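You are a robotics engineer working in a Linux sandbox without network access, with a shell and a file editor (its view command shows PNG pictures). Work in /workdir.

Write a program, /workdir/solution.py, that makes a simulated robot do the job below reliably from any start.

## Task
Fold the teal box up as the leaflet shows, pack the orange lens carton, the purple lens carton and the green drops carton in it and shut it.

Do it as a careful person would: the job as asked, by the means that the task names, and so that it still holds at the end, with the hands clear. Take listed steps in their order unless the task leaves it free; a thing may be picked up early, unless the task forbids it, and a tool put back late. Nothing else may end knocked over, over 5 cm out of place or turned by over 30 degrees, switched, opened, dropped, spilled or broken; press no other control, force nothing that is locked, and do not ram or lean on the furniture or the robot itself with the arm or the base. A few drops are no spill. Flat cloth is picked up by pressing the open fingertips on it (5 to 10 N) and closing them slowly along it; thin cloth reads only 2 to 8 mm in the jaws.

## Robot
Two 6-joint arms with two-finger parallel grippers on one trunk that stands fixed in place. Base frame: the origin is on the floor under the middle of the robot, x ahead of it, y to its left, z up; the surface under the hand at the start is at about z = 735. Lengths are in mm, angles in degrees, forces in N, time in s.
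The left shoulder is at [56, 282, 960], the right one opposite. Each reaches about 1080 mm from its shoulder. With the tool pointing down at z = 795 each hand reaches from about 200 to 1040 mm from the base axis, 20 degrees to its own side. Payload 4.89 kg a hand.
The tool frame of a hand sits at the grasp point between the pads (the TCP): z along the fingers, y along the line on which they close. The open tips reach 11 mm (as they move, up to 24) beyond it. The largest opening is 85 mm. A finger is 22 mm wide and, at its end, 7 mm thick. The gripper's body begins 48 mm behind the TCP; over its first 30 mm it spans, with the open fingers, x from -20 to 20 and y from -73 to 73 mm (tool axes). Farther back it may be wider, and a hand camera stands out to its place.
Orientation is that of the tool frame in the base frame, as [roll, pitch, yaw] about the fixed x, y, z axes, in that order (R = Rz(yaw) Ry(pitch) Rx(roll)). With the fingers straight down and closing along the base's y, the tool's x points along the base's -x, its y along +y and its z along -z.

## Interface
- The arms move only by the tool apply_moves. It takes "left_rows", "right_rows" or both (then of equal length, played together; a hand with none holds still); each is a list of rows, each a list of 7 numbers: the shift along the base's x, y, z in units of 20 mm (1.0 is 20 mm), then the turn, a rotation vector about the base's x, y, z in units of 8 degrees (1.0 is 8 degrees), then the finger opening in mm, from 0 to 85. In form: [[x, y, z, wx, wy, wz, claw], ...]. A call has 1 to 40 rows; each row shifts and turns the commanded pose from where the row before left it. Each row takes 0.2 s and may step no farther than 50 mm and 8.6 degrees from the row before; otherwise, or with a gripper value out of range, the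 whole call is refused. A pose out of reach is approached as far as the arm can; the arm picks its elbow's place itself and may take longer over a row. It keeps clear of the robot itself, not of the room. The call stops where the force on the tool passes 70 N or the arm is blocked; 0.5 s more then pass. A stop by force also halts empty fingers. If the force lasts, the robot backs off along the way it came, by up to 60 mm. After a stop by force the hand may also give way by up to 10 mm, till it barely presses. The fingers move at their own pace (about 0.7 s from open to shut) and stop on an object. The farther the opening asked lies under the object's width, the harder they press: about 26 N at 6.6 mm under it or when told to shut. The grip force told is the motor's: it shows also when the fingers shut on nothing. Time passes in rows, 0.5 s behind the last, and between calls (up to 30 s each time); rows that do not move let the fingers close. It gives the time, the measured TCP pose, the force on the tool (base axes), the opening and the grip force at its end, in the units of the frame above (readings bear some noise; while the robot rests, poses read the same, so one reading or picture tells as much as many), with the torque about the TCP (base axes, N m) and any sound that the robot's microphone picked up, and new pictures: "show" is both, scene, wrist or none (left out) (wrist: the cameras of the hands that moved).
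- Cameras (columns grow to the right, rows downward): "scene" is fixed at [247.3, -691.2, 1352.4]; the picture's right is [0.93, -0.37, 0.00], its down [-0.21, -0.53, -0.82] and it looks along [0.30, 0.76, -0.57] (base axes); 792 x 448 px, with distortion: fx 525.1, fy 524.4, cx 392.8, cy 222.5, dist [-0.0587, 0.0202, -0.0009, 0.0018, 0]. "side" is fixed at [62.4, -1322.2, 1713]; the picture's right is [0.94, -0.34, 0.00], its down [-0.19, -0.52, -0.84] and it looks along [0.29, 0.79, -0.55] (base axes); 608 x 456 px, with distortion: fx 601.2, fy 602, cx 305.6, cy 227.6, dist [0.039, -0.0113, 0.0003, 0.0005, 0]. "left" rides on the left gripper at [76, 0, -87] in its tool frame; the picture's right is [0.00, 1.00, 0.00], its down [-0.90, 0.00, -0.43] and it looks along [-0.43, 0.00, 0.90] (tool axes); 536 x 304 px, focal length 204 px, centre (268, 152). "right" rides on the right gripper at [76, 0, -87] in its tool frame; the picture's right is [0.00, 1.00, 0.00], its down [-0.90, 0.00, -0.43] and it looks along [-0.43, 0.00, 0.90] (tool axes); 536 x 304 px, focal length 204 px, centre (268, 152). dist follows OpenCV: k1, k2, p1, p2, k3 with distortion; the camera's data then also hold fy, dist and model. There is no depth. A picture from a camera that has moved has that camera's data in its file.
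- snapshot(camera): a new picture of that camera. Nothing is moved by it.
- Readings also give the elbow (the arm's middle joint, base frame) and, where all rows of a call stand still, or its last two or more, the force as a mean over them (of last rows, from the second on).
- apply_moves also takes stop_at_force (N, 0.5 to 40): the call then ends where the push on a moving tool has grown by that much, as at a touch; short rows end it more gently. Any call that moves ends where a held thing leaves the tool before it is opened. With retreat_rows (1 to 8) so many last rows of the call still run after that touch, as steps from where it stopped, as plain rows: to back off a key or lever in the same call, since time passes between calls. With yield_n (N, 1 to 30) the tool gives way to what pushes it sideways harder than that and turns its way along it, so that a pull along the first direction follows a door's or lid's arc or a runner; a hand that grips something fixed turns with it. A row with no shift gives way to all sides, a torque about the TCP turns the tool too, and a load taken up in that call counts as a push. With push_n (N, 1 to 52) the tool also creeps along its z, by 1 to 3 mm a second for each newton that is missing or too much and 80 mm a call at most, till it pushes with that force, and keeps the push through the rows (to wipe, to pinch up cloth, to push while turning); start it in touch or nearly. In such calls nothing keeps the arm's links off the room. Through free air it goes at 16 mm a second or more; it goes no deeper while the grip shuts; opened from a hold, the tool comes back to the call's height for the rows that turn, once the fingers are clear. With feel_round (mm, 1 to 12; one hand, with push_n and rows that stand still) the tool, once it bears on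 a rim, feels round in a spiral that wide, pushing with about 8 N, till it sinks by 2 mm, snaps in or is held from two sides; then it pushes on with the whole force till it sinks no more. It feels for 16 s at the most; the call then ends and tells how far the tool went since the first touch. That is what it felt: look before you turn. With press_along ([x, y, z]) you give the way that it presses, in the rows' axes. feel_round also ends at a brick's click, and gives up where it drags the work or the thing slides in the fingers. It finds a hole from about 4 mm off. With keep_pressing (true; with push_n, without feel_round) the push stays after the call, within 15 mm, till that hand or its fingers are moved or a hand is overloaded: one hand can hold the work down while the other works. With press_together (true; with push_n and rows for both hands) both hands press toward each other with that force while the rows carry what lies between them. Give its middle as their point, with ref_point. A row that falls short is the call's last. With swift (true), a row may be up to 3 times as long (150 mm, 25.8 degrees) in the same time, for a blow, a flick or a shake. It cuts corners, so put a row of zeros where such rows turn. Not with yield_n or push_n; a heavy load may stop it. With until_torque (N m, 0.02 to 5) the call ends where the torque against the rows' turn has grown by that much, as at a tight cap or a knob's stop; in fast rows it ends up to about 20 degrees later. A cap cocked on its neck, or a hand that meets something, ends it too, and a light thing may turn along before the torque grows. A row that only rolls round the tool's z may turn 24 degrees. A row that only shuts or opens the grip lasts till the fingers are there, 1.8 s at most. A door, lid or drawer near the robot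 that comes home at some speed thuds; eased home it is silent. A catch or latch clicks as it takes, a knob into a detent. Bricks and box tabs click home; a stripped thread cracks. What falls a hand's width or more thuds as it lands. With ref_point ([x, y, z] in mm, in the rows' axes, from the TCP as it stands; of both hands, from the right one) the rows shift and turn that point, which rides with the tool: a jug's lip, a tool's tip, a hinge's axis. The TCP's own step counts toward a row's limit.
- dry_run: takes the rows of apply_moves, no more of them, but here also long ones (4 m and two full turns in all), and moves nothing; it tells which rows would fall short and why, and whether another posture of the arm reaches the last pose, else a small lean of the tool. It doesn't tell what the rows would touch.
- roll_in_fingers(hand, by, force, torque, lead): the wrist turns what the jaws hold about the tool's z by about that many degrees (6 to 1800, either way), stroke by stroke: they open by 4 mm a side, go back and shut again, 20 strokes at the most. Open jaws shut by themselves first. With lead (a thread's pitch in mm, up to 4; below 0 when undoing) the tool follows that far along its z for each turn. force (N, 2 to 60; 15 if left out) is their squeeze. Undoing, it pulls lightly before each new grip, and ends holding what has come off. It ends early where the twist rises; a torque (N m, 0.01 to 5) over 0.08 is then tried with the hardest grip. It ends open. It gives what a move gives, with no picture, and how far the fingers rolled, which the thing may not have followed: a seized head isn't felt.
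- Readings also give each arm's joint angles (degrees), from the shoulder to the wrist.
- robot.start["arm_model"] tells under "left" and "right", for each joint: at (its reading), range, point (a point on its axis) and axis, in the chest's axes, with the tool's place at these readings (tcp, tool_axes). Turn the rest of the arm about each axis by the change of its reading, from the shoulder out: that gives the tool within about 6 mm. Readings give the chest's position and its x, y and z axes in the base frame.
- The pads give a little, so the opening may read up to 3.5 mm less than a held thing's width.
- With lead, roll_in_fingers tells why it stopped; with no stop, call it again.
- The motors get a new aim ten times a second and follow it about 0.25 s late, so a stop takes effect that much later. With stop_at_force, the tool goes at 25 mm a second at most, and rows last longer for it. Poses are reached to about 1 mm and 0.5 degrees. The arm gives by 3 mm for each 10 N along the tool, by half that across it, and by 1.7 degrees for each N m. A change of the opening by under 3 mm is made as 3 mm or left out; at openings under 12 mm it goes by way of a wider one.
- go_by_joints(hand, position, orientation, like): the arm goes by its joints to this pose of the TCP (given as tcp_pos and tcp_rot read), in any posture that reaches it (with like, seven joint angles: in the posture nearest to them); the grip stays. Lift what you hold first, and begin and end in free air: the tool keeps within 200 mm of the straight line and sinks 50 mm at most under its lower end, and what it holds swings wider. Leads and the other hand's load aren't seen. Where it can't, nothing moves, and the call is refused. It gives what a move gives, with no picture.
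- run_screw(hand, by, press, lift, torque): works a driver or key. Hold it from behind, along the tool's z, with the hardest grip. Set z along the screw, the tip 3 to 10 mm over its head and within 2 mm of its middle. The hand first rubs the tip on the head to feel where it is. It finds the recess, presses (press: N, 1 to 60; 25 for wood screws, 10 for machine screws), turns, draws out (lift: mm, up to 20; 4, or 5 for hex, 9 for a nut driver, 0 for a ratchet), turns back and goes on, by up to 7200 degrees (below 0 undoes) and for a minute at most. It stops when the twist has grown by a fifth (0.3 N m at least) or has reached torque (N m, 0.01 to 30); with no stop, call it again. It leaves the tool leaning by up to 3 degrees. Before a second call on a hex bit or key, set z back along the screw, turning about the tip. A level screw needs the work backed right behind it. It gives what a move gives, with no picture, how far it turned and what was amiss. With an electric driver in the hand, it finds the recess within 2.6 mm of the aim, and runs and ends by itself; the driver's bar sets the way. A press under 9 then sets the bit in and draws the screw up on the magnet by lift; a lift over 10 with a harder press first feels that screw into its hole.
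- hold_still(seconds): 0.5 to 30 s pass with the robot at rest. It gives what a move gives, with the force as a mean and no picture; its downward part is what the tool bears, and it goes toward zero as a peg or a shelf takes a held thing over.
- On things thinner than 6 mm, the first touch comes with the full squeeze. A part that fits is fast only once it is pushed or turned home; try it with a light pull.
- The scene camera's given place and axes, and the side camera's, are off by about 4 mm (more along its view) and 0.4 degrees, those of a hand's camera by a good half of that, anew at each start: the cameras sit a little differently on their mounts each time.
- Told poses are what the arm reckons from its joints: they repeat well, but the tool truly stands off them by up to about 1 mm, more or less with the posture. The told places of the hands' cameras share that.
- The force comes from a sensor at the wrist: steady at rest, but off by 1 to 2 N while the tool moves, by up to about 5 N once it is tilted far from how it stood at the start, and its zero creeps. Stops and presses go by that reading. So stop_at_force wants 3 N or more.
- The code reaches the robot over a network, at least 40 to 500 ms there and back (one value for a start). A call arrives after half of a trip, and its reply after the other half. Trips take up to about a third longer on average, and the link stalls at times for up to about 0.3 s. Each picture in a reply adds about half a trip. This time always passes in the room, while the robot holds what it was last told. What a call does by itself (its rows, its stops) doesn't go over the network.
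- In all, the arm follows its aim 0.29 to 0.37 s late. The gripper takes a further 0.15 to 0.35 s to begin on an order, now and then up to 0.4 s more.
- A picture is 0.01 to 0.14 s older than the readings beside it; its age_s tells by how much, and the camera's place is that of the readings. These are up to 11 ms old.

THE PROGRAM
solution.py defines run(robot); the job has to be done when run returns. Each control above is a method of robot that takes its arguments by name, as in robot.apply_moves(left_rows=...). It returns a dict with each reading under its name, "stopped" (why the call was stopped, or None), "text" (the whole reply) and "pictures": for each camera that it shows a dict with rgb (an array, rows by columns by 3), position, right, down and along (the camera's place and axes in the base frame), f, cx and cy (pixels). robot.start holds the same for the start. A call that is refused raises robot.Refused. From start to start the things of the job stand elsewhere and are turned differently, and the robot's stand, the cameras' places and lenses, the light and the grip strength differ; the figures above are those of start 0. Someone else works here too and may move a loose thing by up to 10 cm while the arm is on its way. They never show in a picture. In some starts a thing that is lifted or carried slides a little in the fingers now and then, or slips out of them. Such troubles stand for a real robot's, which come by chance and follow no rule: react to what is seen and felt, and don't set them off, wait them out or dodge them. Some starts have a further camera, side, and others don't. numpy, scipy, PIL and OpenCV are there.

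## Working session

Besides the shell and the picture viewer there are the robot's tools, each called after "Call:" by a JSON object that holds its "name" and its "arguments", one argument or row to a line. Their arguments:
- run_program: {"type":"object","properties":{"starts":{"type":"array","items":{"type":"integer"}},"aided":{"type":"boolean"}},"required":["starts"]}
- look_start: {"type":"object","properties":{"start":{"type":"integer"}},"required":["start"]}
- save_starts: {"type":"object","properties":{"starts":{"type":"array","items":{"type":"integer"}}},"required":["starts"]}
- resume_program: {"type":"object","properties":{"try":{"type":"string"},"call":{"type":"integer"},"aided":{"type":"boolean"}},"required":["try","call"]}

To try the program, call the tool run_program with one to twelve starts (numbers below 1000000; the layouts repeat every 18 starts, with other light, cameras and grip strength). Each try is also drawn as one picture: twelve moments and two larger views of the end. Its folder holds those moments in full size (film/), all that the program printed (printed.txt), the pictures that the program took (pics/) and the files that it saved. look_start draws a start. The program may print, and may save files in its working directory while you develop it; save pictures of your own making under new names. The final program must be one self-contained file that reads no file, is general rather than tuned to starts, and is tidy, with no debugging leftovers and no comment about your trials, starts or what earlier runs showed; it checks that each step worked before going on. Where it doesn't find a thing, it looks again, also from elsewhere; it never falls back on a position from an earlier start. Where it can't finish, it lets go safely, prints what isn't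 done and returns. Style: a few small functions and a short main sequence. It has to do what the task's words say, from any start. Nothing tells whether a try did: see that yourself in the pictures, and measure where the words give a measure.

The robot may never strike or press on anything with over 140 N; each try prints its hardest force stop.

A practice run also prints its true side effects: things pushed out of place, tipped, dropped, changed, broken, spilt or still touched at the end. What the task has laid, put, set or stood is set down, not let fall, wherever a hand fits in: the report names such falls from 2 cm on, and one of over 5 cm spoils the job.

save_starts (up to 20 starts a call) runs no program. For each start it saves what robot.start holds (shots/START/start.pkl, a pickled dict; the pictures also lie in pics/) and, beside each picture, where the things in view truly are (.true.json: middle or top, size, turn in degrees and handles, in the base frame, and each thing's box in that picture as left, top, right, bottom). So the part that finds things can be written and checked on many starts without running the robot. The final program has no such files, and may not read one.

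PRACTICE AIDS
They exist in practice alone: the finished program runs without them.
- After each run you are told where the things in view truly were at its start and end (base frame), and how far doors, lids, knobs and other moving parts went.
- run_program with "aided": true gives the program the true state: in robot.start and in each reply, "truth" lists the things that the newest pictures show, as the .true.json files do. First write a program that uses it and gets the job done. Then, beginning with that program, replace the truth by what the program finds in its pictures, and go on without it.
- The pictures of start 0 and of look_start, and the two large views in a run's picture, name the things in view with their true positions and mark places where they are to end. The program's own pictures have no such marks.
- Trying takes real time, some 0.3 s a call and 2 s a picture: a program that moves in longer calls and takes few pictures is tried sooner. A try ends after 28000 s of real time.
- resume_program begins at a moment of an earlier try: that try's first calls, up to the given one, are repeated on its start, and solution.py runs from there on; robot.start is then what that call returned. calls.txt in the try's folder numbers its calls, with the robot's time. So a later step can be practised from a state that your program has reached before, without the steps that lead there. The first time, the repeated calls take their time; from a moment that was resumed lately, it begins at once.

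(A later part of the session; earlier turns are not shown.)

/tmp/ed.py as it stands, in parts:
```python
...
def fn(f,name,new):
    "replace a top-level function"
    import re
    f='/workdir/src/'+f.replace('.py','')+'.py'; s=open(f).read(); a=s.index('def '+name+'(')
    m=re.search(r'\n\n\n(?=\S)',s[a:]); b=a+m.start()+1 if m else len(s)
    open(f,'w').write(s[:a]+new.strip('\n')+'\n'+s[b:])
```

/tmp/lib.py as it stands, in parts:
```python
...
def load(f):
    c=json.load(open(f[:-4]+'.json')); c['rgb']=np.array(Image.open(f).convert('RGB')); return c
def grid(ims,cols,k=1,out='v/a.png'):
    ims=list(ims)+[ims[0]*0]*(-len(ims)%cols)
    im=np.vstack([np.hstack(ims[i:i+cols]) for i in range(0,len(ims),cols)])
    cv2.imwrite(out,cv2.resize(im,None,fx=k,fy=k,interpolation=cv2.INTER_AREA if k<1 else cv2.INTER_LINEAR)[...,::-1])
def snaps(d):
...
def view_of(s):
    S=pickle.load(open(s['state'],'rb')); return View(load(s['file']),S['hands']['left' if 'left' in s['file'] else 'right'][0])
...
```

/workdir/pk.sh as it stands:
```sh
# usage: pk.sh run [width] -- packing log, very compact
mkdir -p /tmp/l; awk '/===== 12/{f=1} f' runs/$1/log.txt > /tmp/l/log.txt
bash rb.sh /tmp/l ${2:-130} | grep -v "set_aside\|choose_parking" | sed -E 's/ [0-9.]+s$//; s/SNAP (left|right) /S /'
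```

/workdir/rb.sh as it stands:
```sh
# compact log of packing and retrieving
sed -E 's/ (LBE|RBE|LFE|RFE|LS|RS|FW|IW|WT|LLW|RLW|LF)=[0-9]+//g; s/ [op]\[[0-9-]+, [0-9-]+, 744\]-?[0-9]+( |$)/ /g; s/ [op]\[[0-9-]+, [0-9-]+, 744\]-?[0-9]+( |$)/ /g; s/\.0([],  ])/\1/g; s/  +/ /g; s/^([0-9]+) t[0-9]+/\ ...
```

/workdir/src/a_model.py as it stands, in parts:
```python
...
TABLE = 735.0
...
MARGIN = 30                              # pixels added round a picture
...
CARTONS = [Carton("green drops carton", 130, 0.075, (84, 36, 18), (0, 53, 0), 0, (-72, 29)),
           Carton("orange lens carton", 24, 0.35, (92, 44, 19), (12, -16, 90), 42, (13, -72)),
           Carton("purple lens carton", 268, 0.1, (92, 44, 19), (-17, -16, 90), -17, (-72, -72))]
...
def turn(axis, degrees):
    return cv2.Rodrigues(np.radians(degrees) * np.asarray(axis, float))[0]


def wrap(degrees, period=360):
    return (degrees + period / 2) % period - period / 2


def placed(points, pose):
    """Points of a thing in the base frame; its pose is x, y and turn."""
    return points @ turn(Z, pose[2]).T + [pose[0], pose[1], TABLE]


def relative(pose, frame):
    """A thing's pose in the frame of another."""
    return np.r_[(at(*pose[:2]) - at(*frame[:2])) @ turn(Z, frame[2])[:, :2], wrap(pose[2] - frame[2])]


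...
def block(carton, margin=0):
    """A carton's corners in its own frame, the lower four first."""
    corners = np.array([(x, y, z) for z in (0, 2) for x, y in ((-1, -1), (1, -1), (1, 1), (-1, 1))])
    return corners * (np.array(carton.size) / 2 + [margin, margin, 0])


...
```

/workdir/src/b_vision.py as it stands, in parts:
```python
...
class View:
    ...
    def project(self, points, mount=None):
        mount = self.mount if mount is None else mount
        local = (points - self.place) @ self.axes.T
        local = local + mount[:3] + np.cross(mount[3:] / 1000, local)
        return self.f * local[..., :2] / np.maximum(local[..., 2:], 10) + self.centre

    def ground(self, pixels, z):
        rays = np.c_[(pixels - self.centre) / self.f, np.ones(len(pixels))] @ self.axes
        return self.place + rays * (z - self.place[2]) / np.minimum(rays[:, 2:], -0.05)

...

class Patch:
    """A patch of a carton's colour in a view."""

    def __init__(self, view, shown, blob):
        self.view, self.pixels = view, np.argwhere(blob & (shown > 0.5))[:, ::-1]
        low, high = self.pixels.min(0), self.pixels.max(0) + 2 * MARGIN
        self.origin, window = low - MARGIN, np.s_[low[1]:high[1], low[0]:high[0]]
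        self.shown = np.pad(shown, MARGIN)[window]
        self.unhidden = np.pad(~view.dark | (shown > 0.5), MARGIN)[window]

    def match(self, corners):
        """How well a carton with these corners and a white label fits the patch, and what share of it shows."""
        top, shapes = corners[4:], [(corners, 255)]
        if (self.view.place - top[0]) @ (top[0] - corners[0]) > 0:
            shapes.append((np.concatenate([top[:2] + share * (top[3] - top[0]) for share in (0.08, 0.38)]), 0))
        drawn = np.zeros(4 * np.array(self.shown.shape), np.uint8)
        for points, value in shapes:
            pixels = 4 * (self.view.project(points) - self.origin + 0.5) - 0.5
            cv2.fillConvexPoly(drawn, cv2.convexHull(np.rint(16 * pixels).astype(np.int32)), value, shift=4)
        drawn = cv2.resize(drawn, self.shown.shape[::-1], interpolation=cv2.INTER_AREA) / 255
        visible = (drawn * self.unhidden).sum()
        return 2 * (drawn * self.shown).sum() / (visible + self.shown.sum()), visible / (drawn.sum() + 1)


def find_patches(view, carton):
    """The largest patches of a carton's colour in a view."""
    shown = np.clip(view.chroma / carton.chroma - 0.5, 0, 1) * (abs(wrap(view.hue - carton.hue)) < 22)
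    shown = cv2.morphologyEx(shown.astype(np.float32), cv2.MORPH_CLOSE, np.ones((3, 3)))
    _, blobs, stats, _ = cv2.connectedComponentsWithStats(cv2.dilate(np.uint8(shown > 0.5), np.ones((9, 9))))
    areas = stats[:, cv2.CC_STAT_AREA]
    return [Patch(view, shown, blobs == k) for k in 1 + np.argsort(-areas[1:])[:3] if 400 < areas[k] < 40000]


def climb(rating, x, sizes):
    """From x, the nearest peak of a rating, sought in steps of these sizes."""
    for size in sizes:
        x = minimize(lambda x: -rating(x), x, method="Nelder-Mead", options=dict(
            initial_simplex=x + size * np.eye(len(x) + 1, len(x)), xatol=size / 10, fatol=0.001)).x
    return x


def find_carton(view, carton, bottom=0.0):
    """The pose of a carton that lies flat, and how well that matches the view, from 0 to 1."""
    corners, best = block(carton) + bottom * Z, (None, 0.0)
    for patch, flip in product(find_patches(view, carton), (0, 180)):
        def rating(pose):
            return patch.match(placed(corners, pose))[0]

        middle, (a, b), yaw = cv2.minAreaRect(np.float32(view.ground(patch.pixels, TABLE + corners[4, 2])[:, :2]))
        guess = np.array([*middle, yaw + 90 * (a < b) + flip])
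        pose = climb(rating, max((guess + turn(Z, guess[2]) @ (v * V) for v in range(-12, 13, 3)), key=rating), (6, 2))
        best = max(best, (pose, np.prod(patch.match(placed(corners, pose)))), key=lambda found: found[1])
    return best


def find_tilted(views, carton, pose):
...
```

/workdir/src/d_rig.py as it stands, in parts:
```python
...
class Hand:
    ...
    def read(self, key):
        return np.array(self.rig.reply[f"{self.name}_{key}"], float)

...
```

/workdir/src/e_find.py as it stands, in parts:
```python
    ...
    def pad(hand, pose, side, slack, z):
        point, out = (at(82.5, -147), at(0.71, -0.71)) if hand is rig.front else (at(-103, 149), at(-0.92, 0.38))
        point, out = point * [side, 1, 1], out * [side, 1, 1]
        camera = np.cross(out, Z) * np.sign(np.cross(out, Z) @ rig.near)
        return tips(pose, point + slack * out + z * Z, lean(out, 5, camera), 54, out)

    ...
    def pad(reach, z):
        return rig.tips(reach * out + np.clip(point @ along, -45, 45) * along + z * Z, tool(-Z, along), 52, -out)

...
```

```bash
cd /workdir; cat /tmp/lib.py; cat mont.py; ls runs/050_start51/pics | sed -n '1,5p;$p'; cat ed.py
```

```text
import pickle,time,glob,json,sys
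from PIL import Image
exec(''.join(open(f).read() for f in sorted(glob.glob('/workdir/src/*.py'))))
np.set_printoptions(suppress=True,precision=1,linewidth=200)
def load(f):
    c=json.load(open(f[:-4]+'.json')); c['rgb']=np.array(Image.open(f).convert('RGB')); return c
def grid(ims,cols,k=1,out='v/a.png'):
    ims=list(ims)+[ims[0]*0]*(-len(ims)%cols)
    im=np.vstack([np.hstack(ims[i:i+cols]) for i in range(0,len(ims),cols)])
    cv2.imwrite(out,cv2.resize(im,None,fx=k,fy=k,interpolation=cv2.INTER_AREA if k<1 else cv2.INTER_LINEAR)[...,::-1])
def snaps(d):
    "all snapshots of a run: file, step, state file, true box, true cartons, who moved last"
    files=sorted(f for f in glob.glob(d+'/pics/*.png') if '/000_' not in f); out=[]; who=''
    for l in open(d+'/log.txt'):
        m=re.match(r'===== (\d+) .* state (\d+)',l)
        if m: step,state=int(m[1]),f'{d}/state{m[2]}.pkl'
        m=re.search(r'^\d+ t\d+ (?:\w+<)?(\w+):',l)
        if m: who=m[1]
        if ' SNAP ' in l and ' SNAP scene' not in l:
            m=re.search(r'SNAP \w+ \[([-\d.]+), ([-\d.]+), [\d.]+\] ([-\d.]+)',l)
            out.append(dict(step=step,state=state,who=who,call=int(l.split()[0]),box=m and np.array([float(x) for x in m.groups()]),
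              cartons={k[0]:np.array([int(x) for x in k[1:]]) for k in re.findall(r' ([opg])\[(-?\d+), (-?\d+), (\d+)\](-?\d+)',l)}))
    files=[f for f in files if 'scene' not in f]
    assert len(files)==len(out),(d,len(files),len(out))
    for f,o in zip(files,out): o['file']=f
    return out
def view_of(s):
    S=pickle.load(open(s['state'],'rb')); return View(load(s['file']),S['hands']['left' if 'left' in s['file'] else 'right'][0])
def trios(d,state):
    "for each find_tilted: files, truth, box"
    import os
    F=sorted(glob.glob(d+'/pics/*.png'),key=lambda f:int(f.split('/')[-1].split('_')[0]))
    F=[f for f in F if 'scene' not in f and '/000_' not in f and not os.path.exists(re.sub('(left|right).png','scene.png',f))]
    F=F[-sum(' SNAP ' in l and 'SNAP scene' not in l for l in open(d+'/log.txt')):]
    S=pickle.load(open(state,'rb')); out=[];k=[];n=0;T={};box=None;name='g'
    for l in open(d+'/log.txt'):
        if ' SNAP ' in l and 'SNAP scene' not in l: k.append(F[n]); n+=1
        if ' SNAP ' in l or l.strip().startswith('>'):
            for m in re.findall(r' ([opg])\[(-?\d+), (-?\d+), (\d+)\](-?\d+)(?:\^(\d+))?',l): T[m[0]]=np.array([int(x or 0) for x in m[1:]])
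        m=re.search(r'DROP (\w)',l)
        if m: name=m[1]
        if 'find_tilted' in l: out.append(dict(files=k[-3:],truth=T[name],carton=[c for c in CARTONS if c.name[0]==name][0],views=[View(load(f),S['hands']['left' if 'left' in f else 'right'][0]) for f in k[-3:]]))
    return out
import sys
from PIL import Image, ImageDraw
def mont(files,out,cols=3,scale=1.0,labels=None,crop=None):
    ims=[Image.open(f).convert('RGB') for f in files]
    if crop: ims=[i.crop(crop) for i in ims]
    ims=[i.resize((int(i.width*scale),int(i.height*scale)),Image.LANCZOS) for i in ims]
    w=max(i.width for i in ims);h=max(i.height for i in ims)
    rows=(len(ims)+cols-1)//cols
    M=Image.new('RGB',(w*cols,h*rows))
    for k,i in enumerate(ims):
        M.paste(i,((k%cols)*w,(k//cols)*h))
        ImageDraw.Draw(M).text(((k%cols)*w+3,(k//cols)*h+3),labels[k] if labels else files[k][-28:],fill=(255,255,0))
    M.save(out)
if __name__=='__main__':
    mont(sys.argv[4:],sys.argv[1],int(sys.argv[2]),float(sys.argv[3]))
000_left.json
000_left.png
000_right.json
000_right.png
000_scene.json
655_right.png
def sub(f,a,b,n=1):
    f='/workdir/src/'+f.replace('.py','')+'.py'; s=open(f).read(); assert s.count(a)==n,(f,a,s.count(a)); open(f,'w').write(s.replace(a,b))
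def fn(f,name,new):
    "replace a top-level function"
    import re
    f='/workdir/src/'+f.replace('.py','')+'.py'; s=open(f).read(); a=s.index('def '+name+'(')
    m=re.search(r'\n\n\n(?=\S)',s[a:]); b=a+m.start()+1 if m else len(s)
    open(f,'w').write(s[:a]+new.strip('\n')+'\n'+s[b:])
```

```bash
cd /workdir; cat > /tmp/t1.py <<'EOF'
exec(open('/tmp/lib.py').read())
ims=[]
for d,calls in (('runs/050_start51',(279,358)),('runs/050_start40',(410,321))):
    S=snaps(d)
    for s in S:
        if s['call'] in calls:
            v=view_of(s); c=CARTONS[0]
            shown = np.clip(v.chroma / c.chroma - 0.5, 0, 1) * (abs(wrap(v.hue - c.hue)) < 22)
            im=load(s['file'])['rgb']
            held=s['who']=='carry'
            p,m=find_carton(v,c,71 if held else 2.6); print(s['call'],p,m)
            a=im.copy(); b=np.repeat((shown*255).astype(np.uint8)[...,None],3,2); b[v.dark&(shown<.5)]=(0,0,120)
            px=v.project(placed(block(c)+(71 if held else 2.6)*Z,p)); cv2.polylines(b,[np.int32(px[4:])],True,(255,0,0))
            r=np.s_[40:304,130:410]
            ims+= [a[r],b[r]]
grid(ims,4,1.3)
EOF
python3 /tmp/t1.py
```

```text
279 [477.3  -3.4  90. ] 0.9331760223256179
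358 [499.3  59.8 170.5] 0.7674367948115931
321 [449.2 -88.8 175.8] 0.8636053726310317
410 [ 424.1 -125.9   88.5] 0.9213271922064545
```

View /workdir/v/a.png

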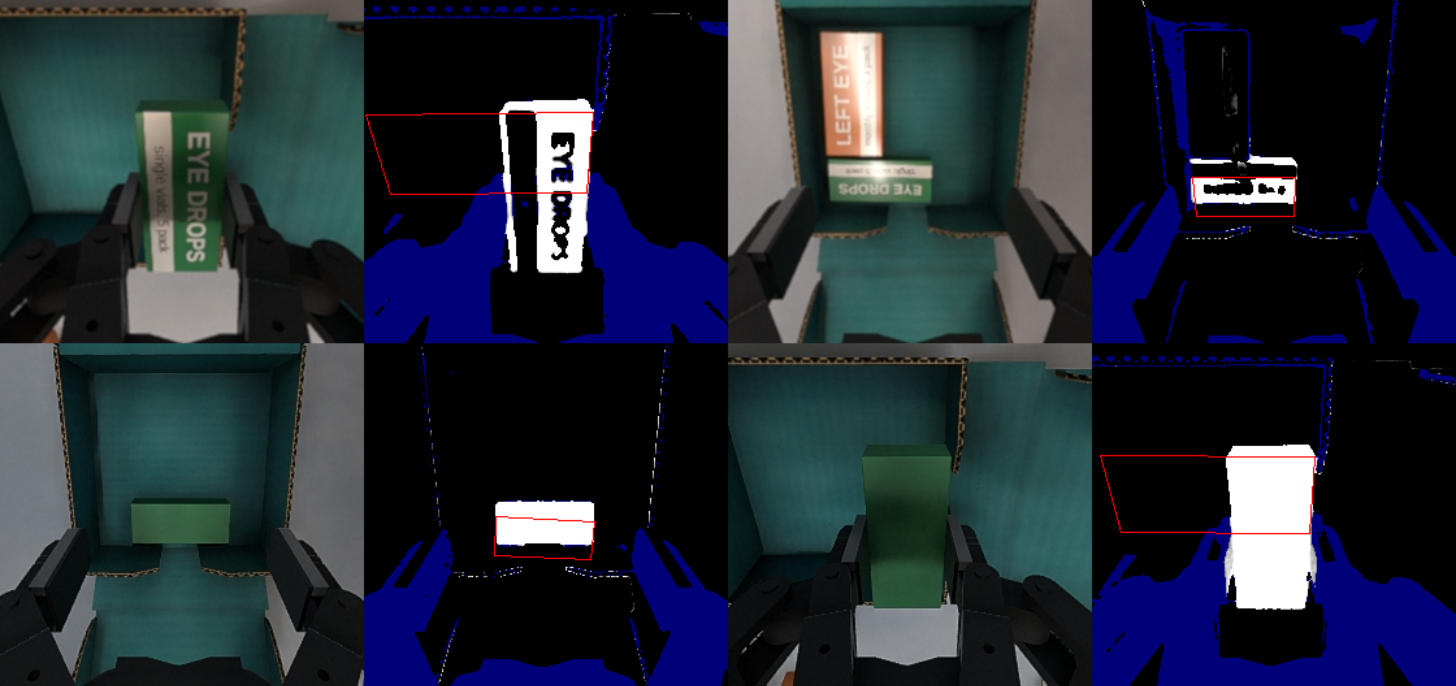

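```bash
cd /workdir; F='s/ (LBE|RBE|LFE|RFE|LS|RS|FW|IW|WT|LLW|RLW|LF)=[0-9]+//g; s/\.0([],  ])/\1/g; s/  +/ /g'; awk '/===== 1 /{f=1} !f' runs/050_start52/log.txt | sed -E "$F" | grep "choose\|###\|drag\|fit_box\|SNAP right" | grep -v "travel<" | awk '/SNAP/{k=$0; sub(/^[0-9]* SNAP [a-z]*/,"",k); if(k==last) next; last=k} {print}' | cut -c1-150 | head -90
```

```text
4 SNAP right [455, 111, 736] 35 o[367, -116, 744]65 p[496, -182, 744]40 g[694, -63, 744]176
 fit_box [ 370.2 224.2 -141.7] q0.34 5.4s
 fit_box [453.1 112. 34.9] q0.67 3.8s
 choose_workplace [480. -30. 0.] 0.4s
 choose_parking [755. -60. 90.] 0.0s
15 SNAP right [455, 111, 736] 35 o[367, -116, 744]65 p[496, -182, 744]40 g[755, -61, 774]-90^1
 choose_parking [ 405. -390. 90.] 0.0s
22 SNAP right [455, 111, 736] 35 o[367, -116, 744]65 p[496, -182, 744]40 g[755, -59, 744]-90
27 SNAP right [455, 111, 736] 35 o[405, -392, 775]90^1 p[496, -182, 744]40 g[755, -59, 744]-90
 choose_parking [ 525. -390. 90.] 0.0s
34 SNAP right [455, 111, 736] 35 o[406, -389, 744]90 p[496, -182, 744]40 g[755, -59, 744]-90
40 SNAP right [455, 111, 736] 35 o[406, -389, 744]90 p[514, -317, 744]73 g[755, -59, 744]-90
### Could not make room for the box: the purple lens carton slipped
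 fit_box [453.1 111.9 35. ] q0.68 1.8s
 fit_box [453.1 112.1 34.9] q0.70 2.5s
 choose_workplace [490. -30. 0.] 0.2s
 choose_parking [ 525. -390. 90.] 0.0s
73 SNAP right [455, 111, 736] 35 o[406, -389, 744]90 p[525, -390, 776]90 g[755, -59, 744]-90
81 SNAP right [455, 111, 736] 35 o[406, -389, 744]90 p[526, -390, 744]90 g[755, -59, 744]-90
 fit_box [453.4 112. 35. ] q0.72 2.2s
88 t209 touch<drag:706 r[ 74.2 -137.7 2.8] F[1.1 0.5 1.3] g54 e5.5 TOUCH
89 t211 drag:707 r[ 64.2 -128.3 2.9] F[ 1.7 -0.6 2.1] g54.4 e0.9 
91 t220 touch<drag:706 l[-90.9 144.7 1.1] F[-0.8 0.1 1.1] g54.4 e3.7 TOUCH
92 t222 drag:707 l[-78.3 139.1 1.1] F[-0.2 -0.1 0. ] g54.4 e0.8 
93 t226 drag:709 l[-71.7 118.1 1.2] F[-3.8 2.3 1.6] g55.2 e102.9 | r[ 28.8 -171.9 3.2] F[0.5 0.4 0.4] g54 e148.1 TOUCH
94 t228 drag:710 l[-70.4 118.2 43.4] F[-0.3 -0.5 0.3] g65.9 e1.4 | r[ 28.9 -172.6 45.1] F[0.6 0.5 0. ] g65.9 e1.1 
98 SNAP right [458, 80, 737] 27 o[406, -389, 744]90 p[526, -390, 744]90 g[755, -59, 744]-90
 fit_box [471.6 -17.8 -1.6] q0.06 5.0s
 fit_box [ 392.3 201.2 -150.3] q0.28 5.7s
 fit_box [456.2 80.3 26.4] q0.68 3.0s
105 t274 touch<drag:706 r[ 73.4 -137.9 3. ] F[0.4 0.3 0.8] g54 e5.7 TOUCH
106 t276 drag:707 r[ 63.9 -128.8 3.1] F[ 1.5 -0.8 2.3] g54.4 e1.1 
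108 t284 touch<drag:706 l[-91.4 143.7 0.4] F[ 0. -0.1 0.4] g54 e3.1 TOUCH
109 t286 drag:707 l[-78.2 139.1 1.7] F[ 0.1 -0.2 0.2] g54 e0.4 
110 t289 drag:709 l[-76.6 133.3 2.4] F[-3.6 -0. 2.8] g54.8 e100.5 | r[ 52.9 -147.6 3. ] F[-0.2 0.4 0.8] g54 e131.3 TOUCH
111 t292 drag:710 l[-75.2 132.8 44.9] F[ 0.4 -0.2 -0.2] g66.4 e1.5 | r[ 53.2 -147.7 45.9] F[ 0.9 0.1 -0.5] g65.9 e0.1 
115 SNAP right [455, 72, 737] 24 o[406, -389, 744]90 p[526, -390, 744]90 g[755, -59, 744]-90
 fit_box [462.7 -31. -3.6] q0.06 6.1s
 fit_box [ 396.1 195.8 -153.3] q0.32 3.9s
 fit_box [453.3 72.5 23.6] q0.69 2.8s
122 t336 touch<drag:706 r[ 73.5 -138.2 3. ] F[0.9 0.5 0.4] g54 e5.7 TOUCH
123 t338 drag:707 r[ 63.4 -127.8 3. ] F[ 0.9 -0. 0.6] g54 e0.5 
125 t347 touch<drag:706 l[-90.5 143.1 0.8] F[0. 0.3 0.8] g54.4 e3.6 TOUCH
126 t348 drag:707 l[-78.2 138.6 1.8] F[-0.5 0. 0.6] g54.4 e0.3 
127 t351 drag:709 l[-77.9 135.8 1.5] F[-2.8 1. 1.5] g55.2 e101.3 | r[ 57.3 -140.8 3. ] F[ 0.9 -0.2 0.1] g54 e125.2 TOUCH
128 t353 drag:710 l[-76.6 135.4 44.7] F[ 0. 0. -0.3] g65.9 e1.6 | r[ 58.1 -140.7 45.5] F[ 0.8 0.2 -0.2] g65.9 e0.8 
132 SNAP right [452, 68, 737] 22 o[406, -389, 744]90 p[526, -390, 744]90 g[755, -59, 744]-90
 fit_box [498.8 -57.9 18.2] q0.14 5.0s
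 fit_box [ 396.5 193.5 -154.8] q0.30 3.7s
 fit_box [450.7 68.5 22. ] q0.66 2.1s
139 t394 touch<drag:706 r[ 72.7 -137.8 3. ] F[0.1 0.5 0.7] g54 e5.7 TOUCH
140 t396 drag:707 r[ 63.9 -128.7 3.1] F[ 0.4 -1. 2. ] g54.4 e0.9 
142 t404 touch<drag:706 l[-90.9 144.5 1. ] F[ 0.2 -0.1 0.3] g54 e3.7 TOUCH
143 t406 drag:707 l[-77.7 138.6 1.3] F[-0.2 -0.1 0. ] g54 e0.4 
144 t408 drag:709 l[-78.2 137. 1.1] F[-3.9 1.5 0.1] g55.2 e102.3 | r[ 59.8 -139.2 3.1] F[ 0.1 -0. 0.3] g54 e120.4 TOUCH
145 t411 drag:710 l[-77. 137.3 44.2] F[-0.1 0.3 -0.3] g66.8 e1.5 | r[ 59.5 -139. 46.2] F[ 0.6 0.1 -0.5] g65.9 e0.7 
149 SNAP right [450, 65, 737] 21 o[406, -389, 744]90 p[526, -390, 744]90 g[755, -59, 744]-90
 fit_box [493.2 -60.8 17. ] q0.13 4.5s
 fit_box [ 396.9 191.4 -156.1] q0.31 5.6s
 fit_box [448.5 65. 20.7] q0.65 2.6s
156 t455 touch<drag:706 r[ 72.9 -138.1 2.9] F[0.3 0.7 0.5] g54 e5.6 TOUCH
157 t457 drag:707 r[ 63.5 -128.9 3. ] F[ 1.4 -1.2 2.3] g54.4 e1 
159 t466 touch<drag:706 l[-91.6 144.4 1. ] F[-0.2 -0. 0.4] g54.4 e3.7 TOUCH
160 t468 drag:707 l[-77.9 138.7 1.1] F[-0.3 -0.2 -0.3] g54.4 e0.5 
161 t470 drag:709 l[-78.3 137. 1.3] F[-2.7 0.9 0.7] g55.2 e101.8 | r[ 60.3 -137.3 3.2] F[ 0.3 -0.2 0.3] g54 e116.2 TOUCH
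162 t473 drag:710 l[-77.6 137.5 44.1] F[ 0.1 -0.3 -0.4] g65.9 e1 | r[ 60.7 -137.7 45.8] F[0.6 0.4 0.5] g65.9 e0.4 
166 SNAP right [449, 61, 736] 20 o[406, -389, 744]90 p[526, -390, 744]90 g[755, -59, 744]-90
 fit_box [489.1 -64.1 15.8] q0.14 5.7s
 fit_box [ 398.7 189.4 -157.4] q0.34 3.1s
 fit_box [447.6 61.6 19.5] q0.66 2.1s
173 t514 touch<drag:706 r[ 73.3 -137.8 3. ] F[0.6 0.5 1. ] g54 e5.7 TOUCH
174 t515 drag:707 r[ 63.6 -128.4 2.9] F[ 0.7 -0.7 2.3] g54.4 e0.5 
176 t524 touch<drag:706 l[-91. 144.3 0.7] F[0.1 0.1 0.2] g54 e3.4 TOUCH
177 t526 drag:707 l[-79.1 139.2 1.1] F[-1.8 1.5 -0.1] g54.4 e1 
178 t528 drag:709 l[-79.4 138.3 1.3] F[-4.6 1.8 -0.5] g54.8 e102 | r[ 61.1 -136. 2.9] F[-1.1 -1.1 3.4] g54.4 e112.1 TOUCH
179 t531 drag:710 l[-78.5 138.3 44.3] F[ 0. 0. -0.6] g65.9 e1.1 | r[ 61.1 -136.6 45.5] F[ 0.7 -0.5 -0.4] g65.9 e0.4 
183 SNAP right [449, 58, 737] 19 o[406, -389, 744]90 p[526, -390, 744]90 g[755, -59, 744]-90
 fit_box [485.7 -66.7 14.8] q0.15 5.8s
 fit_box [ 399.7 187.6 -158.2] q0.37 4.3s
 fit_box [446.9 58.8 18.6] q0.71 3.1s
190 t576 touch<drag:706 r[ 73.8 -138.8 2.9] F[0.3 0.4 1. ] g54 e5.6 TOUCH
191 t577 drag:707 r[ 63.3 -127.9 3.1] F[ 0.6 -1.3 3.1] g54.4 e0.6 
193 t586 touch<drag:706 l[-91.4 143.7 0.9] F[-0.3 -0.2 0.8] g54 e3.6 TOUCH
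194 t587 drag:707 l[-79.7 139.7 1.8] F[-3.5 1.1 0.2] g54.8 e1.8 
195 t590 drag:709 l[-78.1 137.6 2.6] F[ 0.3 -1.7 3.1] g54.4 e99.4 | r[ 61.4 -136.7 3.1] F[0.3 0.2 0.3] g54 e107.3 TOUCH
196 t592 drag:710 l[-78.2 138.3 44.6] F[-0.1 -0.3 -0.8] g66.4 e1.2 | r[ 61.1 -136. 45.5] F[0.2 0.9 0.6] g65.9 e1.1 
200 SNAP right [450, 53, 737] 17 o[406, -389, 744]90 p[526, -390, 744]90 g[755, -59, 744]-90
 fit_box [482.6 -70.4 13. ] q0.16 4.2s
 fit_box [ 405. 184.7 -160. ] q0.37 3.4s
 fit_box [448.3 54.1 16.9] q0.67 2.8s
```

```bash
cd /workdir; F='s/ (LBE|RBE|LFE|RFE|LS|RS|FW|IW|WT|LLW|RLW|LF)=[0-9]+//g; s/ [opg]\[[0-9-]+, [0-9-]+, 744\]-?[0-9]+//g; s/\.0([],  ])/\1/g; s/  +/ /g'; awk '/===== 1 /{f=1} !f' runs/050_start52/log.txt | awk '/no room/{g=1} g' | sed -E "$F" | grep "choose\|###\|drag\|SNAP right" | grep -v "travel<" | awk '/SNAP/{k=$0; sub(/^[0-9]* SNAP [a-z]*/,"",k); if(k==last) next; last=k} {print}' | cut -c1-150 | head -40; for d in runs/050_* runs/047_*; do echo $d $(grep -c "drag:.*|.*TOUCH" $d/log.txt) $(grep "touch<drag" $d/log.txt | head -2 | grep -o " [lr]\[\| e[0-9.]*" | tr -d '\n'); done; ls runs/050_start52/film
```

```text
### Could not make room for the box: there is no room to fold the box
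209 SNAP right [450, 53, 737] 17 
 choose_workplace [490. -30. 0.] 0.3s
223 t667 touch<drag:706 r[ 74.3 -137.7 2.8] F[0. 0.5 1.1] g54 e5.5 TOUCH
224 t669 drag:707 r[ 63.3 -128.4 3. ] F[0.6 0. 1.7] g54.4 e0.7 
226 t676 touch<drag:706 l[-90.9 143.3 0.8] F[-0.3 0.4 1.1] g54.4 e3.5 TOUCH
227 t678 drag:707 l[-78.1 139.5 3. ] F[-2.3 1.4 5.3] g54.8 e1.5 
228 t684 drag:709 l[-18.9 63.2 3.1] F[-2.3 3.4 4.3] g55.2 e1.3 | r[ 39.2 -234.1 3.1] F[0.4 0.9 0.8] g54 e1.2 
229 t687 drag:710 l[-18.3 63.1 45.1] F[-0. 0.2 -0.9] g66.4 e1.1 | r[ 39.3 -234.3 46. ] F[-0.6 0.5 0.6] g65.9 e1.2 
233 SNAP right [491, -28, 737] 1 
runs/050_start36 0 r[ e6.3 l[ e5.7
runs/050_start37 1 r[ e5.5 l[ e3.2
runs/050_start38 0 r[ e5.5 l[ e5.7
runs/050_start39 0 r[ e6.0 l[ e5.7
runs/050_start40 0 r[ e5.9 l[ e5.4
runs/050_start43 0 r[ e5.6 l[ e5.5
runs/050_start45 0 r[ e5.6 l[ e5.2
runs/050_start46 0 r[ e5.7 l[ e5.8
runs/050_start48 0 r[ e5.7 l[ e5.4
runs/050_start51 0 r[ e5.6 l[ e5.9
runs/050_start52 7 r[ e5.5 l[ e3.7
runs/050_start53 0 l[ e5.5 r[ e5.9
runs/047_start21 0 r[ e5.2 l[ e5.9
runs/047_start22 0 r[ e5.3 l[ e6.6
runs/047_start23 0 r[ e5.7 l[ e5.7
runs/047_start24 0 r[ e6.1 l[ e5.0
runs/047_start26 0 r[ e5.6 l[ e5.8
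runs/047_start27 0 r[ e5.6 l[ e5.6
runs/047_start28 0 r[ e5.8 l[ e5.9
runs/047_start29 0 r[ e5.7 l[ e5.6
runs/047_start31 0 r[ e5.6 l[ e5.9
runs/047_start32 0 r[ e6.4 l[ e6.0
runs/047_start34 0 r[ e5.7 l[ e3.3
00_0s.png
01_62s.png
02_99s.png
03_175s.png
04_263s.png
05_383s.png
06_564s.png
07_794s.png
08_1045s.png
09_1288s.png
10_1505s.png
11_1752s.png
```

```bash
cd /workdir; ls runs/050_start45/ | head -30; python3 mont.py v/a.png 4 0.48 $(ls runs/050_start45/film/*.png); bash pk.sh 050_start45 | head -40
```

```text
calls.txt
film
film.png
log.txt
pics
printed.txt
solution.py
state0.pkl
state116.pkl
state137.pkl
state151.pkl
state168.pkl
state175.pkl
state195.pkl
state213.pkl
state231.pkl
state249.pkl
state267.pkl
state407.pkl
state428.pkl
state430.pkl
state81.pkl
state98.pkl
===== 12 pack the cartons state 267
270 S [468, -34, 736] 0 BW=38 g[735, -108, 744]90
 still_to_pack ['g', 'o', 'p']
### DROP green drops carton [100.2 5.8]
280 S [467, -33, 736] 0 BW=38 g[576, -31, 773]166^49
### Could not pack the cartons: the green drops carton slipped
290 S [467, -33, 736] 0 g[576, -31, 773]166^49
294 S [467, -33, 736] 0 BW=38 g[576, -31, 773]166^49
 find_tilted [575.2 -32.1 772.8] yaw 167 tilt 49 pitch 49
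 choose_grip [575.2 -32.1 789.4] fingers [ 0.1 0.3 -100. ] w36 clear 14.5
311 S [467, -33, 736] 0 BW=38 g[748, -70, 744]0
 find_tilted [747.7 -70.6 744.7] yaw 0 tilt 0 pitch -0
 still_to_pack ['g', 'o', 'p']
331 S [467, -33, 736] 0 BW=38 g[465, 17, 815]-1
338 S [467, -33, 736] 0 BW=38 g[466, 18, 747]0
 still_to_pack ['o', 'p']
343 S [467, -33, 736] 0 g[466, 18, 747]0
### DROP orange lens carton [ -0.3 -90.9]
348 S [467, -33, 736] 0 BW=38 g[466, 18, 747]0
### Could not pack the cartons: the orange lens carton slipped
358 S [467, -33, 736] 0 g[466, 18, 747]0
362 S [467, -33, 736] 0 BW=38 g[466, 18, 747]0
 find_tilted [ 457.6 -164.6 745. ] yaw 90 tilt 0 pitch 0
 still_to_pack ['o', 'p']
379 S [467, -33, 736] 0 BW=38 o[478, -52, 817]90 g[466, 18, 747]0
385 put_in:1137 r[ 5. -15.9 70.1] F[-1.1 -0.3 -1. ] g0.0/23 e0.1 
388 S [467, -33, 736] 0 BW=38 o[508, -51, 747]89 g[466, 18, 747]0
 still_to_pack ['p']
393 S [467, -33, 736] 0 o[508, -51, 747]89 g[466, 18, 747]0
398 S [467, -33, 736] 0 BW=38 o[508, -51, 747]89 p[448, -53, 816]-90 g[466, 18, 747]0
405 S [467, -33, 736] 0 BW=38 o[509, -51, 747]88 p[450, -51, 747]-90 g[466, 18, 747]0
 still_to_pack []
===== 13 shut the lid state 407
411 touch<pin:905 r[ -0.4 -73.8 59.4] F[-1.6 4. 2.5] g0.0/19 e9.4 TOUCH
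412 press<pin:907 r[ -0.5 -73.8 57.3] F[-9.2 2.7 24.6] g0.0/18 e2.3 
414 shut:1177 l[ -0.4 84.4 183.5] F[ 2.9 -2.8 -0.7] g0.0/20 e0.6 
415 shut:1178 l[ 0. 25.3 88.2] F[ 0.8 -1.2 4.3] g0.0/18 e2.1 
416 shut:1179 l[ 0. 63.5 68.3] F[ 2.5 -2.6 3.6] g85.2 e1.5 
417 shut:1180 l[-0.2 54.5 63.7] F[ 2.6 -0.7 1.2] g86 e1.6 
419 shut:1182 r[ -0.7 -124.7 95.6] F[-2. 3.6 0.9] g0.0/18 e1 
```

View /workdir/v/a.png

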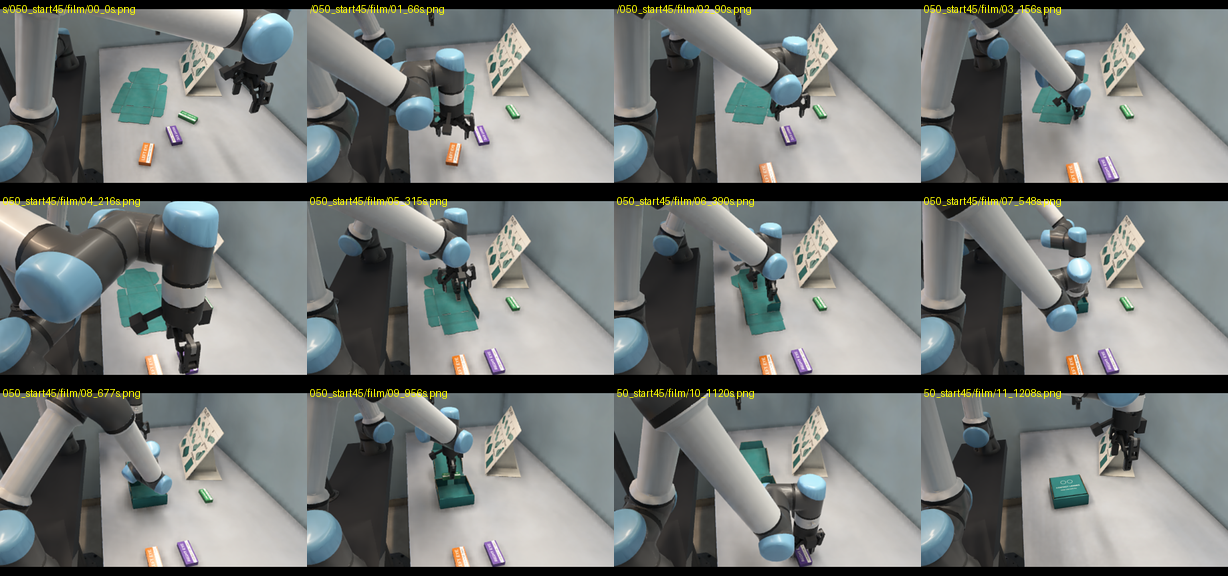

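```bash
cd /workdir; awk '{t=substr($2,2)+0} $2~/^t[0-9]/ && t>540 && t<685' runs/050_start45/log.txt | grep -o " [lr]\[[^]]*\]" | tr -d '[]' | sed 's/^ \([lr]\)/\1 /' | sort -k2 -n | tail -4; grep -c . runs/050_start45/calls.txt; head -3 runs/050_start45/calls.txt | cut -c1-200; for d in runs/050_*; do ls $d | grep -v "pkl\|film\|pics\|log.txt\|calls\|printed\|solution"; done | sort | uniq -c
```

```text
l  88.8 230.2  13.7
l  90.7 230.1   2.6
l  99.2 229.7   2.6
l  99.3 230.1   8.3
431
1 1.3 s apply_moves
2 4.0 s apply_moves
3 4.4 s snapshot
```

```bash
cd /workdir; bash pk.sh 050_start48 | tail -32 | cut -c1-140; echo; echo ======= 53; bash pk.sh 050_start53 | tail -22
```

```text
434 S [491, -25, 736] -1 BW=38 o[531, -45, 747]-92 g[490, 28, 747]0
### Could not pack the cartons: the purple lens carton slipped
444 S [491, -25, 736] -1 o[531, -45, 747]-92 g[490, 28, 747]0
448 S [491, -25, 736] -1 BW=38 o[531, -45, 747]-92 g[490, 28, 747]0
 find_tilted [ 503.2 -171.2 744.7] yaw 22 tilt 0 pitch 0
 choose_grip [ 484.6 -178.6 760.6] fingers [ 0. -0.1 -100. ] w44 clear 5.9
 find_tilted [ 688.5 -112.1 745.4] yaw 95 tilt 1 pitch 0
 still_to_pack ['p']
486 S [491, -25, 736] -1 BW=38 o[531, -45, 747]-92 p[473, -42, 814]-90^1 g[490, 28, 747]0
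493 S [491, -25, 736] -1 BW=38 o[533, -45, 747]-92 p[473, -42, 747]-91 g[490, 28, 747]0
 still_to_pack ['o', 'p']
 find_tilted [490.5 -40.5 749.7] yaw 90 tilt 6 pitch -3
 choose_grip [488.8 -40.5 765.2] fingers [ 10.4 -0. -99.5] w44 clear 4
509 push_inward:838 r[101.2 -15.1 49.2] F[-1.3 -0.6 -0.2] g53.9 e0.5 head pan, tilt: [-16.9, 57.6]
510 touch<push_inward:839 r[101.7 -14.9 22.1] F[-1.1 -1.3 0.8] g53.9 e11.8 TOUCH head pan, tilt: [-16.9, 57.6]
511 touch<push_inward:840 r[ 71.9 -15.2 22.9] F[-0.7 -0.8 0.2] g51.1 e0.8 head pan, tilt: [-16.9, 57.6]
512 push_inward:841 r[ 75.6 -15.1 92.8] F[-1.1 -0.6 -0.5] g51.1 e0.8 head pan, tilt: [-16.9, 57.6]
515 S [494, -25, 736] -1 BW=38 o[522, -45, 747]-92 p[476, -42, 747]-91 g[494, 29, 747]0
 find_tilted [476. -39.5 746. ] yaw -91 tilt 3 pitch -0
 choose_grip [476.8 -39.6 762.2] fingers [ -4.7 0.1 -99.9] w44 clear 6.4
529 push_inward:838 r[-100.8 -15. 48.3] F[-0.4 -0.5 0.3] g51.1 e0.9 head pan, tilt: [-16.9, 57.6]
530 touch<push_inward:839 r[-100.4 -14.7 9.6] F[-1. -1. 0.] g51.1 e1.1 head pan, tilt: [-16.9, 57.6]
531 touch<push_inward:840 r[-70.9 -15.6 11. ] F[-1.6 -1.4 0. ] g51.1 e1.4 head pan, tilt: [-16.9, 57.6]
532 push_inward:841 r[-75.2 -15.6 80.7] F[-0.6 -0.5 0.4] g51.1 e1.5 head pan, tilt: [-16.9, 57.6]
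535 S [494, -25, 736] -1 BW=37 o[527, -44, 747]-92 p[483, -42, 747]-92 g[493, 29, 747]0
 find_tilted [483.8 -40. 746.8] yaw -92 tilt 3 pitch -1
 choose_grip [483.1 -40. 762.4] fingers [ 4.5 -0.1 -99.9] w44 clear 7.6
556 S [493, -25, 736] -1 BW=37 o[531, -45, 747]-92 p[487, -41, 747]-92 g[492, 29, 747]-1
### Could not pack the cartons: the purple lens carton was not where it had been seen
573 S [493, -25, 736] -1 o[531, -45, 747]-92 p[487, -41, 747]-92 g[492, 29, 747]-1
### Could not pack the cartons: the box and the cartons were not all found
### Not done: pack the cartons

======= 53
### Could not pack the cartons: the green drops carton slipped
287 S [708, 87, 736] -179 g[703, 63, 747]-178
294 S [708, 87, 736] -179 BW=39 g[703, 63, 747]-178
 find_tilted [703.3 64.2 746.5] yaw -179 tilt 2 pitch 0
 choose_grip [703.3 63.5 763.1] fingers [ -0.1 4.1 -99.9] w36 clear 6.4
310 S [708, 87, 736] -179 BW=39 g[700, 439, 744]-180
315 S [708, 87, 736] -179 g[700, 439, 744]-180
 find_tilted [699.7 440.3 744.5] yaw 180 tilt 1 pitch -0
320 S [708, 87, 736] -179 BW=39 g[700, 439, 744]-180
 still_to_pack ['g', 'o', 'p']
325 S [708, 87, 736] -179 g[700, 439, 744]-180
330 S [708, 87, 736] -179 BW=39 g[707, 35, 814]-179
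337 S [710, 85, 736] -180 BW=37 g[733, 35, 747]178
 still_to_pack ['o', 'p']
### DROP orange lens carton [23.4 92.7]
347 S [710, 85, 736] -180 BW=35 o[705, 6, 783]-86^29 g[733, 35, 747]178
### Could not pack the cartons: the orange lens carton slipped
354 S [710, 85, 736] -180 o[705, 6, 783]-86^29 g[733, 35, 747]178
### Could not pack the cartons: it is out of reach
### Could not pack the cartons: it is out of reach
### Could not pack the cartons: it is out of reach
### Not done: pack the cartons
```

```bash
cd /workdir; cp -r src /tmp/src050; cat > /tmp/t2.py <<'EOF'
exec(open('/tmp/lib.py').read())
from multiprocessing import Pool
jobs=[]
for d in sorted(glob.glob('runs/050_*')+glob.glob('runs/047_*')):
    try: S=snaps(d)
    except Exception as e: print('skip',d,e); continue
    last={}
    n=0
    for s in S:
        last.update(s['cartons'])
        for k,t in s['cartons'].items():
            kind=None
            if s['who'] in('still_to_pack','inspect','pack','put_in') and t[2]==747 : kind='box'
            if s['who']=='carry' and t[2]>765 and (t[2]<777 or 812<t[2]<818): kind='held'
            if s['who']=='pick' and t[2]==744: kind='table'
            if kind: jobs.append((d,s,k,t,kind))
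def do(j):
    d,s,k,t,kind=j; c=[c for c in CARTONS if c.name[0]==k][0]; v=view_of(s)
    if kind=='table' and np.hypot(*(v.place[:2]-t[:2]))>100: return None
    t0=time.process_time()
    p,m=find_carton(v,c,{'box':2.6,'table':0,'held':31 if t[2]<790 else 71}[kind])
    e=relative(p,np.r_[t[:2],t[3]]) if p is not None else np.zeros(3)+99; e[2]=wrap(e[2],180)
    return kind,d[5:],s['call'],k,e,m,time.process_time()-t0
R=[r for r in Pool(8).map(do,jobs) if r]
for kind in('table','held','box'):
    r=[x for x in R if x[0]==kind]; E=np.array([x[4] for x in r]); M=np.array([x[5] for x in r])
    print(kind,len(r),'p90',np.percentile(abs(E),90,axis=0),'match p5 %.2f min %.2f'%(np.percentile(M,5),M.min()),'t %.1f'%np.mean([x[6] for x in r]))
    for x in r:
        if abs(x[4]).max()>4.5 or x[5]<0.65: print('   ',x[1],x[2],x[3],x[4],'%.2f'%x[5])
EOF
nproc; time python3 /tmp/t2.py 2>&1 | cut -c1-150
```

```text
2
table 176 p90 [2.9 2.2 0.6] match p5 0.58 min 0.00 t 0.3
    047_start23 10 p [ -1.  -15.   -0.8] 0.58
    047_start24 10 g [1.4 5.6 0. ] 0.87
    047_start26 274 o [-1. -1.  0.] 0.57
    047_start28 10 p [-29.8  -0.8   2.7] 0.48
    047_start29 274 p [-38.9   0.1   0.6] 0.51
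    050_start36 10 o [ 99.  99. -81.] 0.00
    050_start36 34 o [ 99.  99. -81.] 0.00
    050_start38 20 p [ 0.1 24.2  0.1] 0.38
    050_start38 333 o [-10.6   1.1   0.1] 0.89
    050_start38 455 p [-8.1  0.8 -0. ] 0.91
    050_start46 10 p [-32.1   0.3   1.3] 0.49
    050_start46 393 p [10.1 -0.8 -0.1] 0.77
    050_start51 10 o [2.7 1.3 0.4] 0.49
    050_start51 34 g [-40.8  13.2   0.5] 0.36
    050_start52 68 o [-0.4  2.6 -0.6] 0.63
held 139 p90 [3.4 2.6 0.9] match p5 0.77 min 0.46 t 0.3
    047_start34 308 g [-24.6 -24.6  89.4] 0.91
    050_start36 446 g [ 22.3  25.2 -90. ] 0.91
    050_start36 495 g [-21.  -25.4 -88.2] 0.84
    050_start37 415 o [-7.9  1.7 -0.1] 0.67
    050_start40 410 g [-23.5 -25.3  89.5] 0.92
    050_start40 427 o [  9.6 -15.  -66.7] 0.68
    050_start45 280 g [ 25.  -10.1   8.7] 0.46
    050_start48 61 o [ 4.6  1.7 -0.2] 0.80
    050_start51 279 g [-24.7 -23.4 -90. ] 0.93
    050_start51 296 o [  1.2   0.3 -12.6] 0.66
    050_start52 516 p [-8.7  0.3 -5.4] 0.66
    050_start53 330 g [ 23.5 -26.   89.9] 0.95
box 92 p90 [ 1.8 14.7  1.4] match p5 0.71 min 0.51 t 0.3
    050_start36 455 g [ -2.7 -13.3   0.5] 0.89
    050_start36 504 g [ 1.9 13.   1.3] 0.89
    050_start36 553 g [ -0.9 -12.6   1.8] 0.89
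    050_start38 349 o [-0.2 19.8  0.7] 0.90
    050_start38 469 o [ 0.4 19.6 -0.1] 0.91
    050_start38 507 o [ 0.5 20.   0.6] 0.91
    050_start39 349 g [  0.2 -15.1   1.6] 0.89
    050_start39 404 g [ 0.2 15.5 -1.7] 0.90
    050_start39 459 g [  0.4 -16.9   0.1] 0.91
    050_start40 321 g [ 0.9 13.2 -3.2] 0.86
    050_start40 370 g [ -0.7 -13.2  -2.8] 0.88
    050_start40 419 g [ 2.1  6.  -3. ] 0.80
    050_start40 470 g [ 2.1 12.6 -0.4] 0.87
    050_start40 518 g [  0.2 -13.2   2.4] 0.87
    050_start40 567 g [ 1.3 13.2 -2.2] 0.89
    050_start40 615 g [ -0.  -13.6   1.3] 0.88
    050_start45 390 o [-0.5 -0.1 -0.7] 0.65
    050_start45 407 o [-0.  -0.2 -0.1] 0.62
    050_start46 407 g [-42.2   7.9  27. ] 0.51
    050_start48 495 o [-1.1 18.3  1.1] 0.88
    050_start51 358 g [-1.3 14.8  0.5] 0.77
    050_start51 423 g [-1.  16.3  0.7] 0.75
    050_start51 489 g [-1.9 14.6  0.8] 0.76
    050_start51 555 g [-2.2 15.5  0.2] 0.74
real	1m20.556s
user	2m32.786s
sys	0m5.715s
```

```bash
cd /workdir; cat > /tmp/e1.py <<'EOF'
exec(open('/workdir/ed.py').read())
s=open('src/b_vision.py').read()
a=s.index('class Patch:'); b=s.index('def find_patches')
s=s[:a]+'''class Patch:
    """A patch of a carton's colour in a view."""

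    def __init__(self, view, shown, blob):
        self.view, self.pixels = view, np.argwhere(blob & (shown > 0.5))[:, ::-1]
        low, high = self.pixels.min(0), self.pixels.max(0) + 2 * MARGIN
        self.origin, window = low - MARGIN, np.s_[low[1]:high[1], low[0]:high[0]]
        self.shown, self.teal, self.unhidden = (np.pad(image, MARGIN)[window] for image in
                                                (shown, view.teal & (shown < 0.5), ~view.dark | (shown > 0.5)))

    def draw(self, points):
        """The share of each pixel that these points' hull covers, and its area beyond the patch's window."""
        hull = cv2.convexHull(np.float32(self.view.project(points) - self.origin))
        drawn = np.zeros(4 * np.array(self.shown.shape), np.uint8)
        cv2.fillConvexPoly(drawn, np.rint(64 * hull + 24).astype(np.int32), 255, shift=4)
        drawn = cv2.resize(drawn, self.shown.shape[::-1], interpolation=cv2.INTER_AREA) / np.float32(255)
        return drawn, max(0, cv2.contourArea(hull) - drawn.sum())

    def match(self, corners):
        """How well a carton with these corners and a white label fits the patch, and what share of it shows."""
        (drawn, amiss), top = self.draw(corners), corners[4:]
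        if (self.view.place - top[0]) @ (top[0] - corners[0]) > 0:
            label, _ = self.draw(np.concatenate([top[:2] + share * (top[3] - top[0]) for share in (0.08, 0.38)]))
            drawn, amiss = drawn - label, amiss + (label * self.teal).sum()
        visible = (drawn * self.unhidden).sum()
        return 2 * (drawn * self.shown).sum() / (visible + amiss + self.shown.sum()), visible / (drawn.sum() + 1)


'''+s[b:]
open('src/b_vision.py','w').write(s)
fn('b_vision','find_carton','''
def find_carton(view, carton, bottom=0.0):
    """The pose of a carton that lies flat, either side up, and how well that matches the view, from 0 to 1."""
    upright, best = block(carton) + bottom * Z, (None, 0.0)
    for patch, (corners, flip) in product(find_patches(view, carton), ((upright, 0), (upright, 180), (upright[::-1], 0))):
        def rating(pose):
            return patch.match(placed(corners, pose))[0]

        middle, (a, b), yaw = cv2.minAreaRect(np.float32(view.ground(patch.pixels, TABLE + upright[4, 2])[:, :2]))
        guess = np.array([*middle, yaw + 90 * (a < b) + flip])
        pose = climb(rating, max((guess + turn(Z, guess[2]) @ (v * V) for v in range(-12, 13, 3)), key=rating), (6, 2))
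        best = max(best, (pose, np.prod(patch.match(placed(corners, pose)))), key=lambda found: found[1])
    return best
''')
EOF
python3 /tmp/e1.py; time python3 /tmp/t2.py 2>&1 | cut -c1-150
```

```text
table 176 p90 [3.2 2.3 0.7] match p5 0.56 min 0.00 t 0.4
    047_start23 10 p [ -0.9 -14.9  -1. ] 0.58
    047_start24 10 g [1.4 5.6 0. ] 0.87
    047_start24 34 p [-1.4 -4.5  0.1] 0.93
    047_start26 274 o [-35.2  -1.1   0.4] 0.49
    047_start28 10 p [-43.1  -1.5   2.7] 0.39
    047_start29 274 p [-37.    0.1   0.6] 0.45
    050_start36 10 o [ 99.  99. -81.] 0.00
    050_start36 34 o [ 99.  99. -81.] 0.00
    050_start38 20 p [-30.5  18.8  50. ] 0.28
    050_start38 333 o [-10.8   1.3  -0.3] 0.89
    050_start38 455 p [-8.1  0.9 -0.2] 0.91
    050_start46 10 p [-41.3   0.1   2.7] 0.40
    050_start46 393 p [10.3 -0.7  0.1] 0.77
    050_start51 10 o [ -5.7  -8.6 -43.5] 0.41
    050_start51 34 g [-22.7   6.1  21.8] 0.31
    050_start52 68 o [21.   2.5 -0.3] 0.60
held 139 p90 [2.4 2.  0.7] match p5 0.77 min 0.44 t 0.4
    050_start37 415 o [-6.9  1.5  2.1] 0.65
    050_start40 427 o [  9.6 -15.  -66.7] 0.68
    050_start45 280 g [-28.2 -16.3   5.2] 0.44
    050_start48 61 o [ 4.6  1.7 -0.2] 0.80
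    050_start51 296 o [ -1.    0.8 -12.2] 0.66
    050_start52 516 p [-8.4  1.4  1.2] 0.65
box 92 p90 [1.5 2.4 1. ] match p5 0.70 min 0.62 t 0.5
    050_start45 390 o [-0.5 -0.1 -0.7] 0.65
    050_start45 407 o [ 0.  -0.2 -0. ] 0.62
    050_start46 407 g [-1.   2.4 -0.4] 0.63
real	1m48.210s
user	3m30.704s
sys	0m2.754s
```

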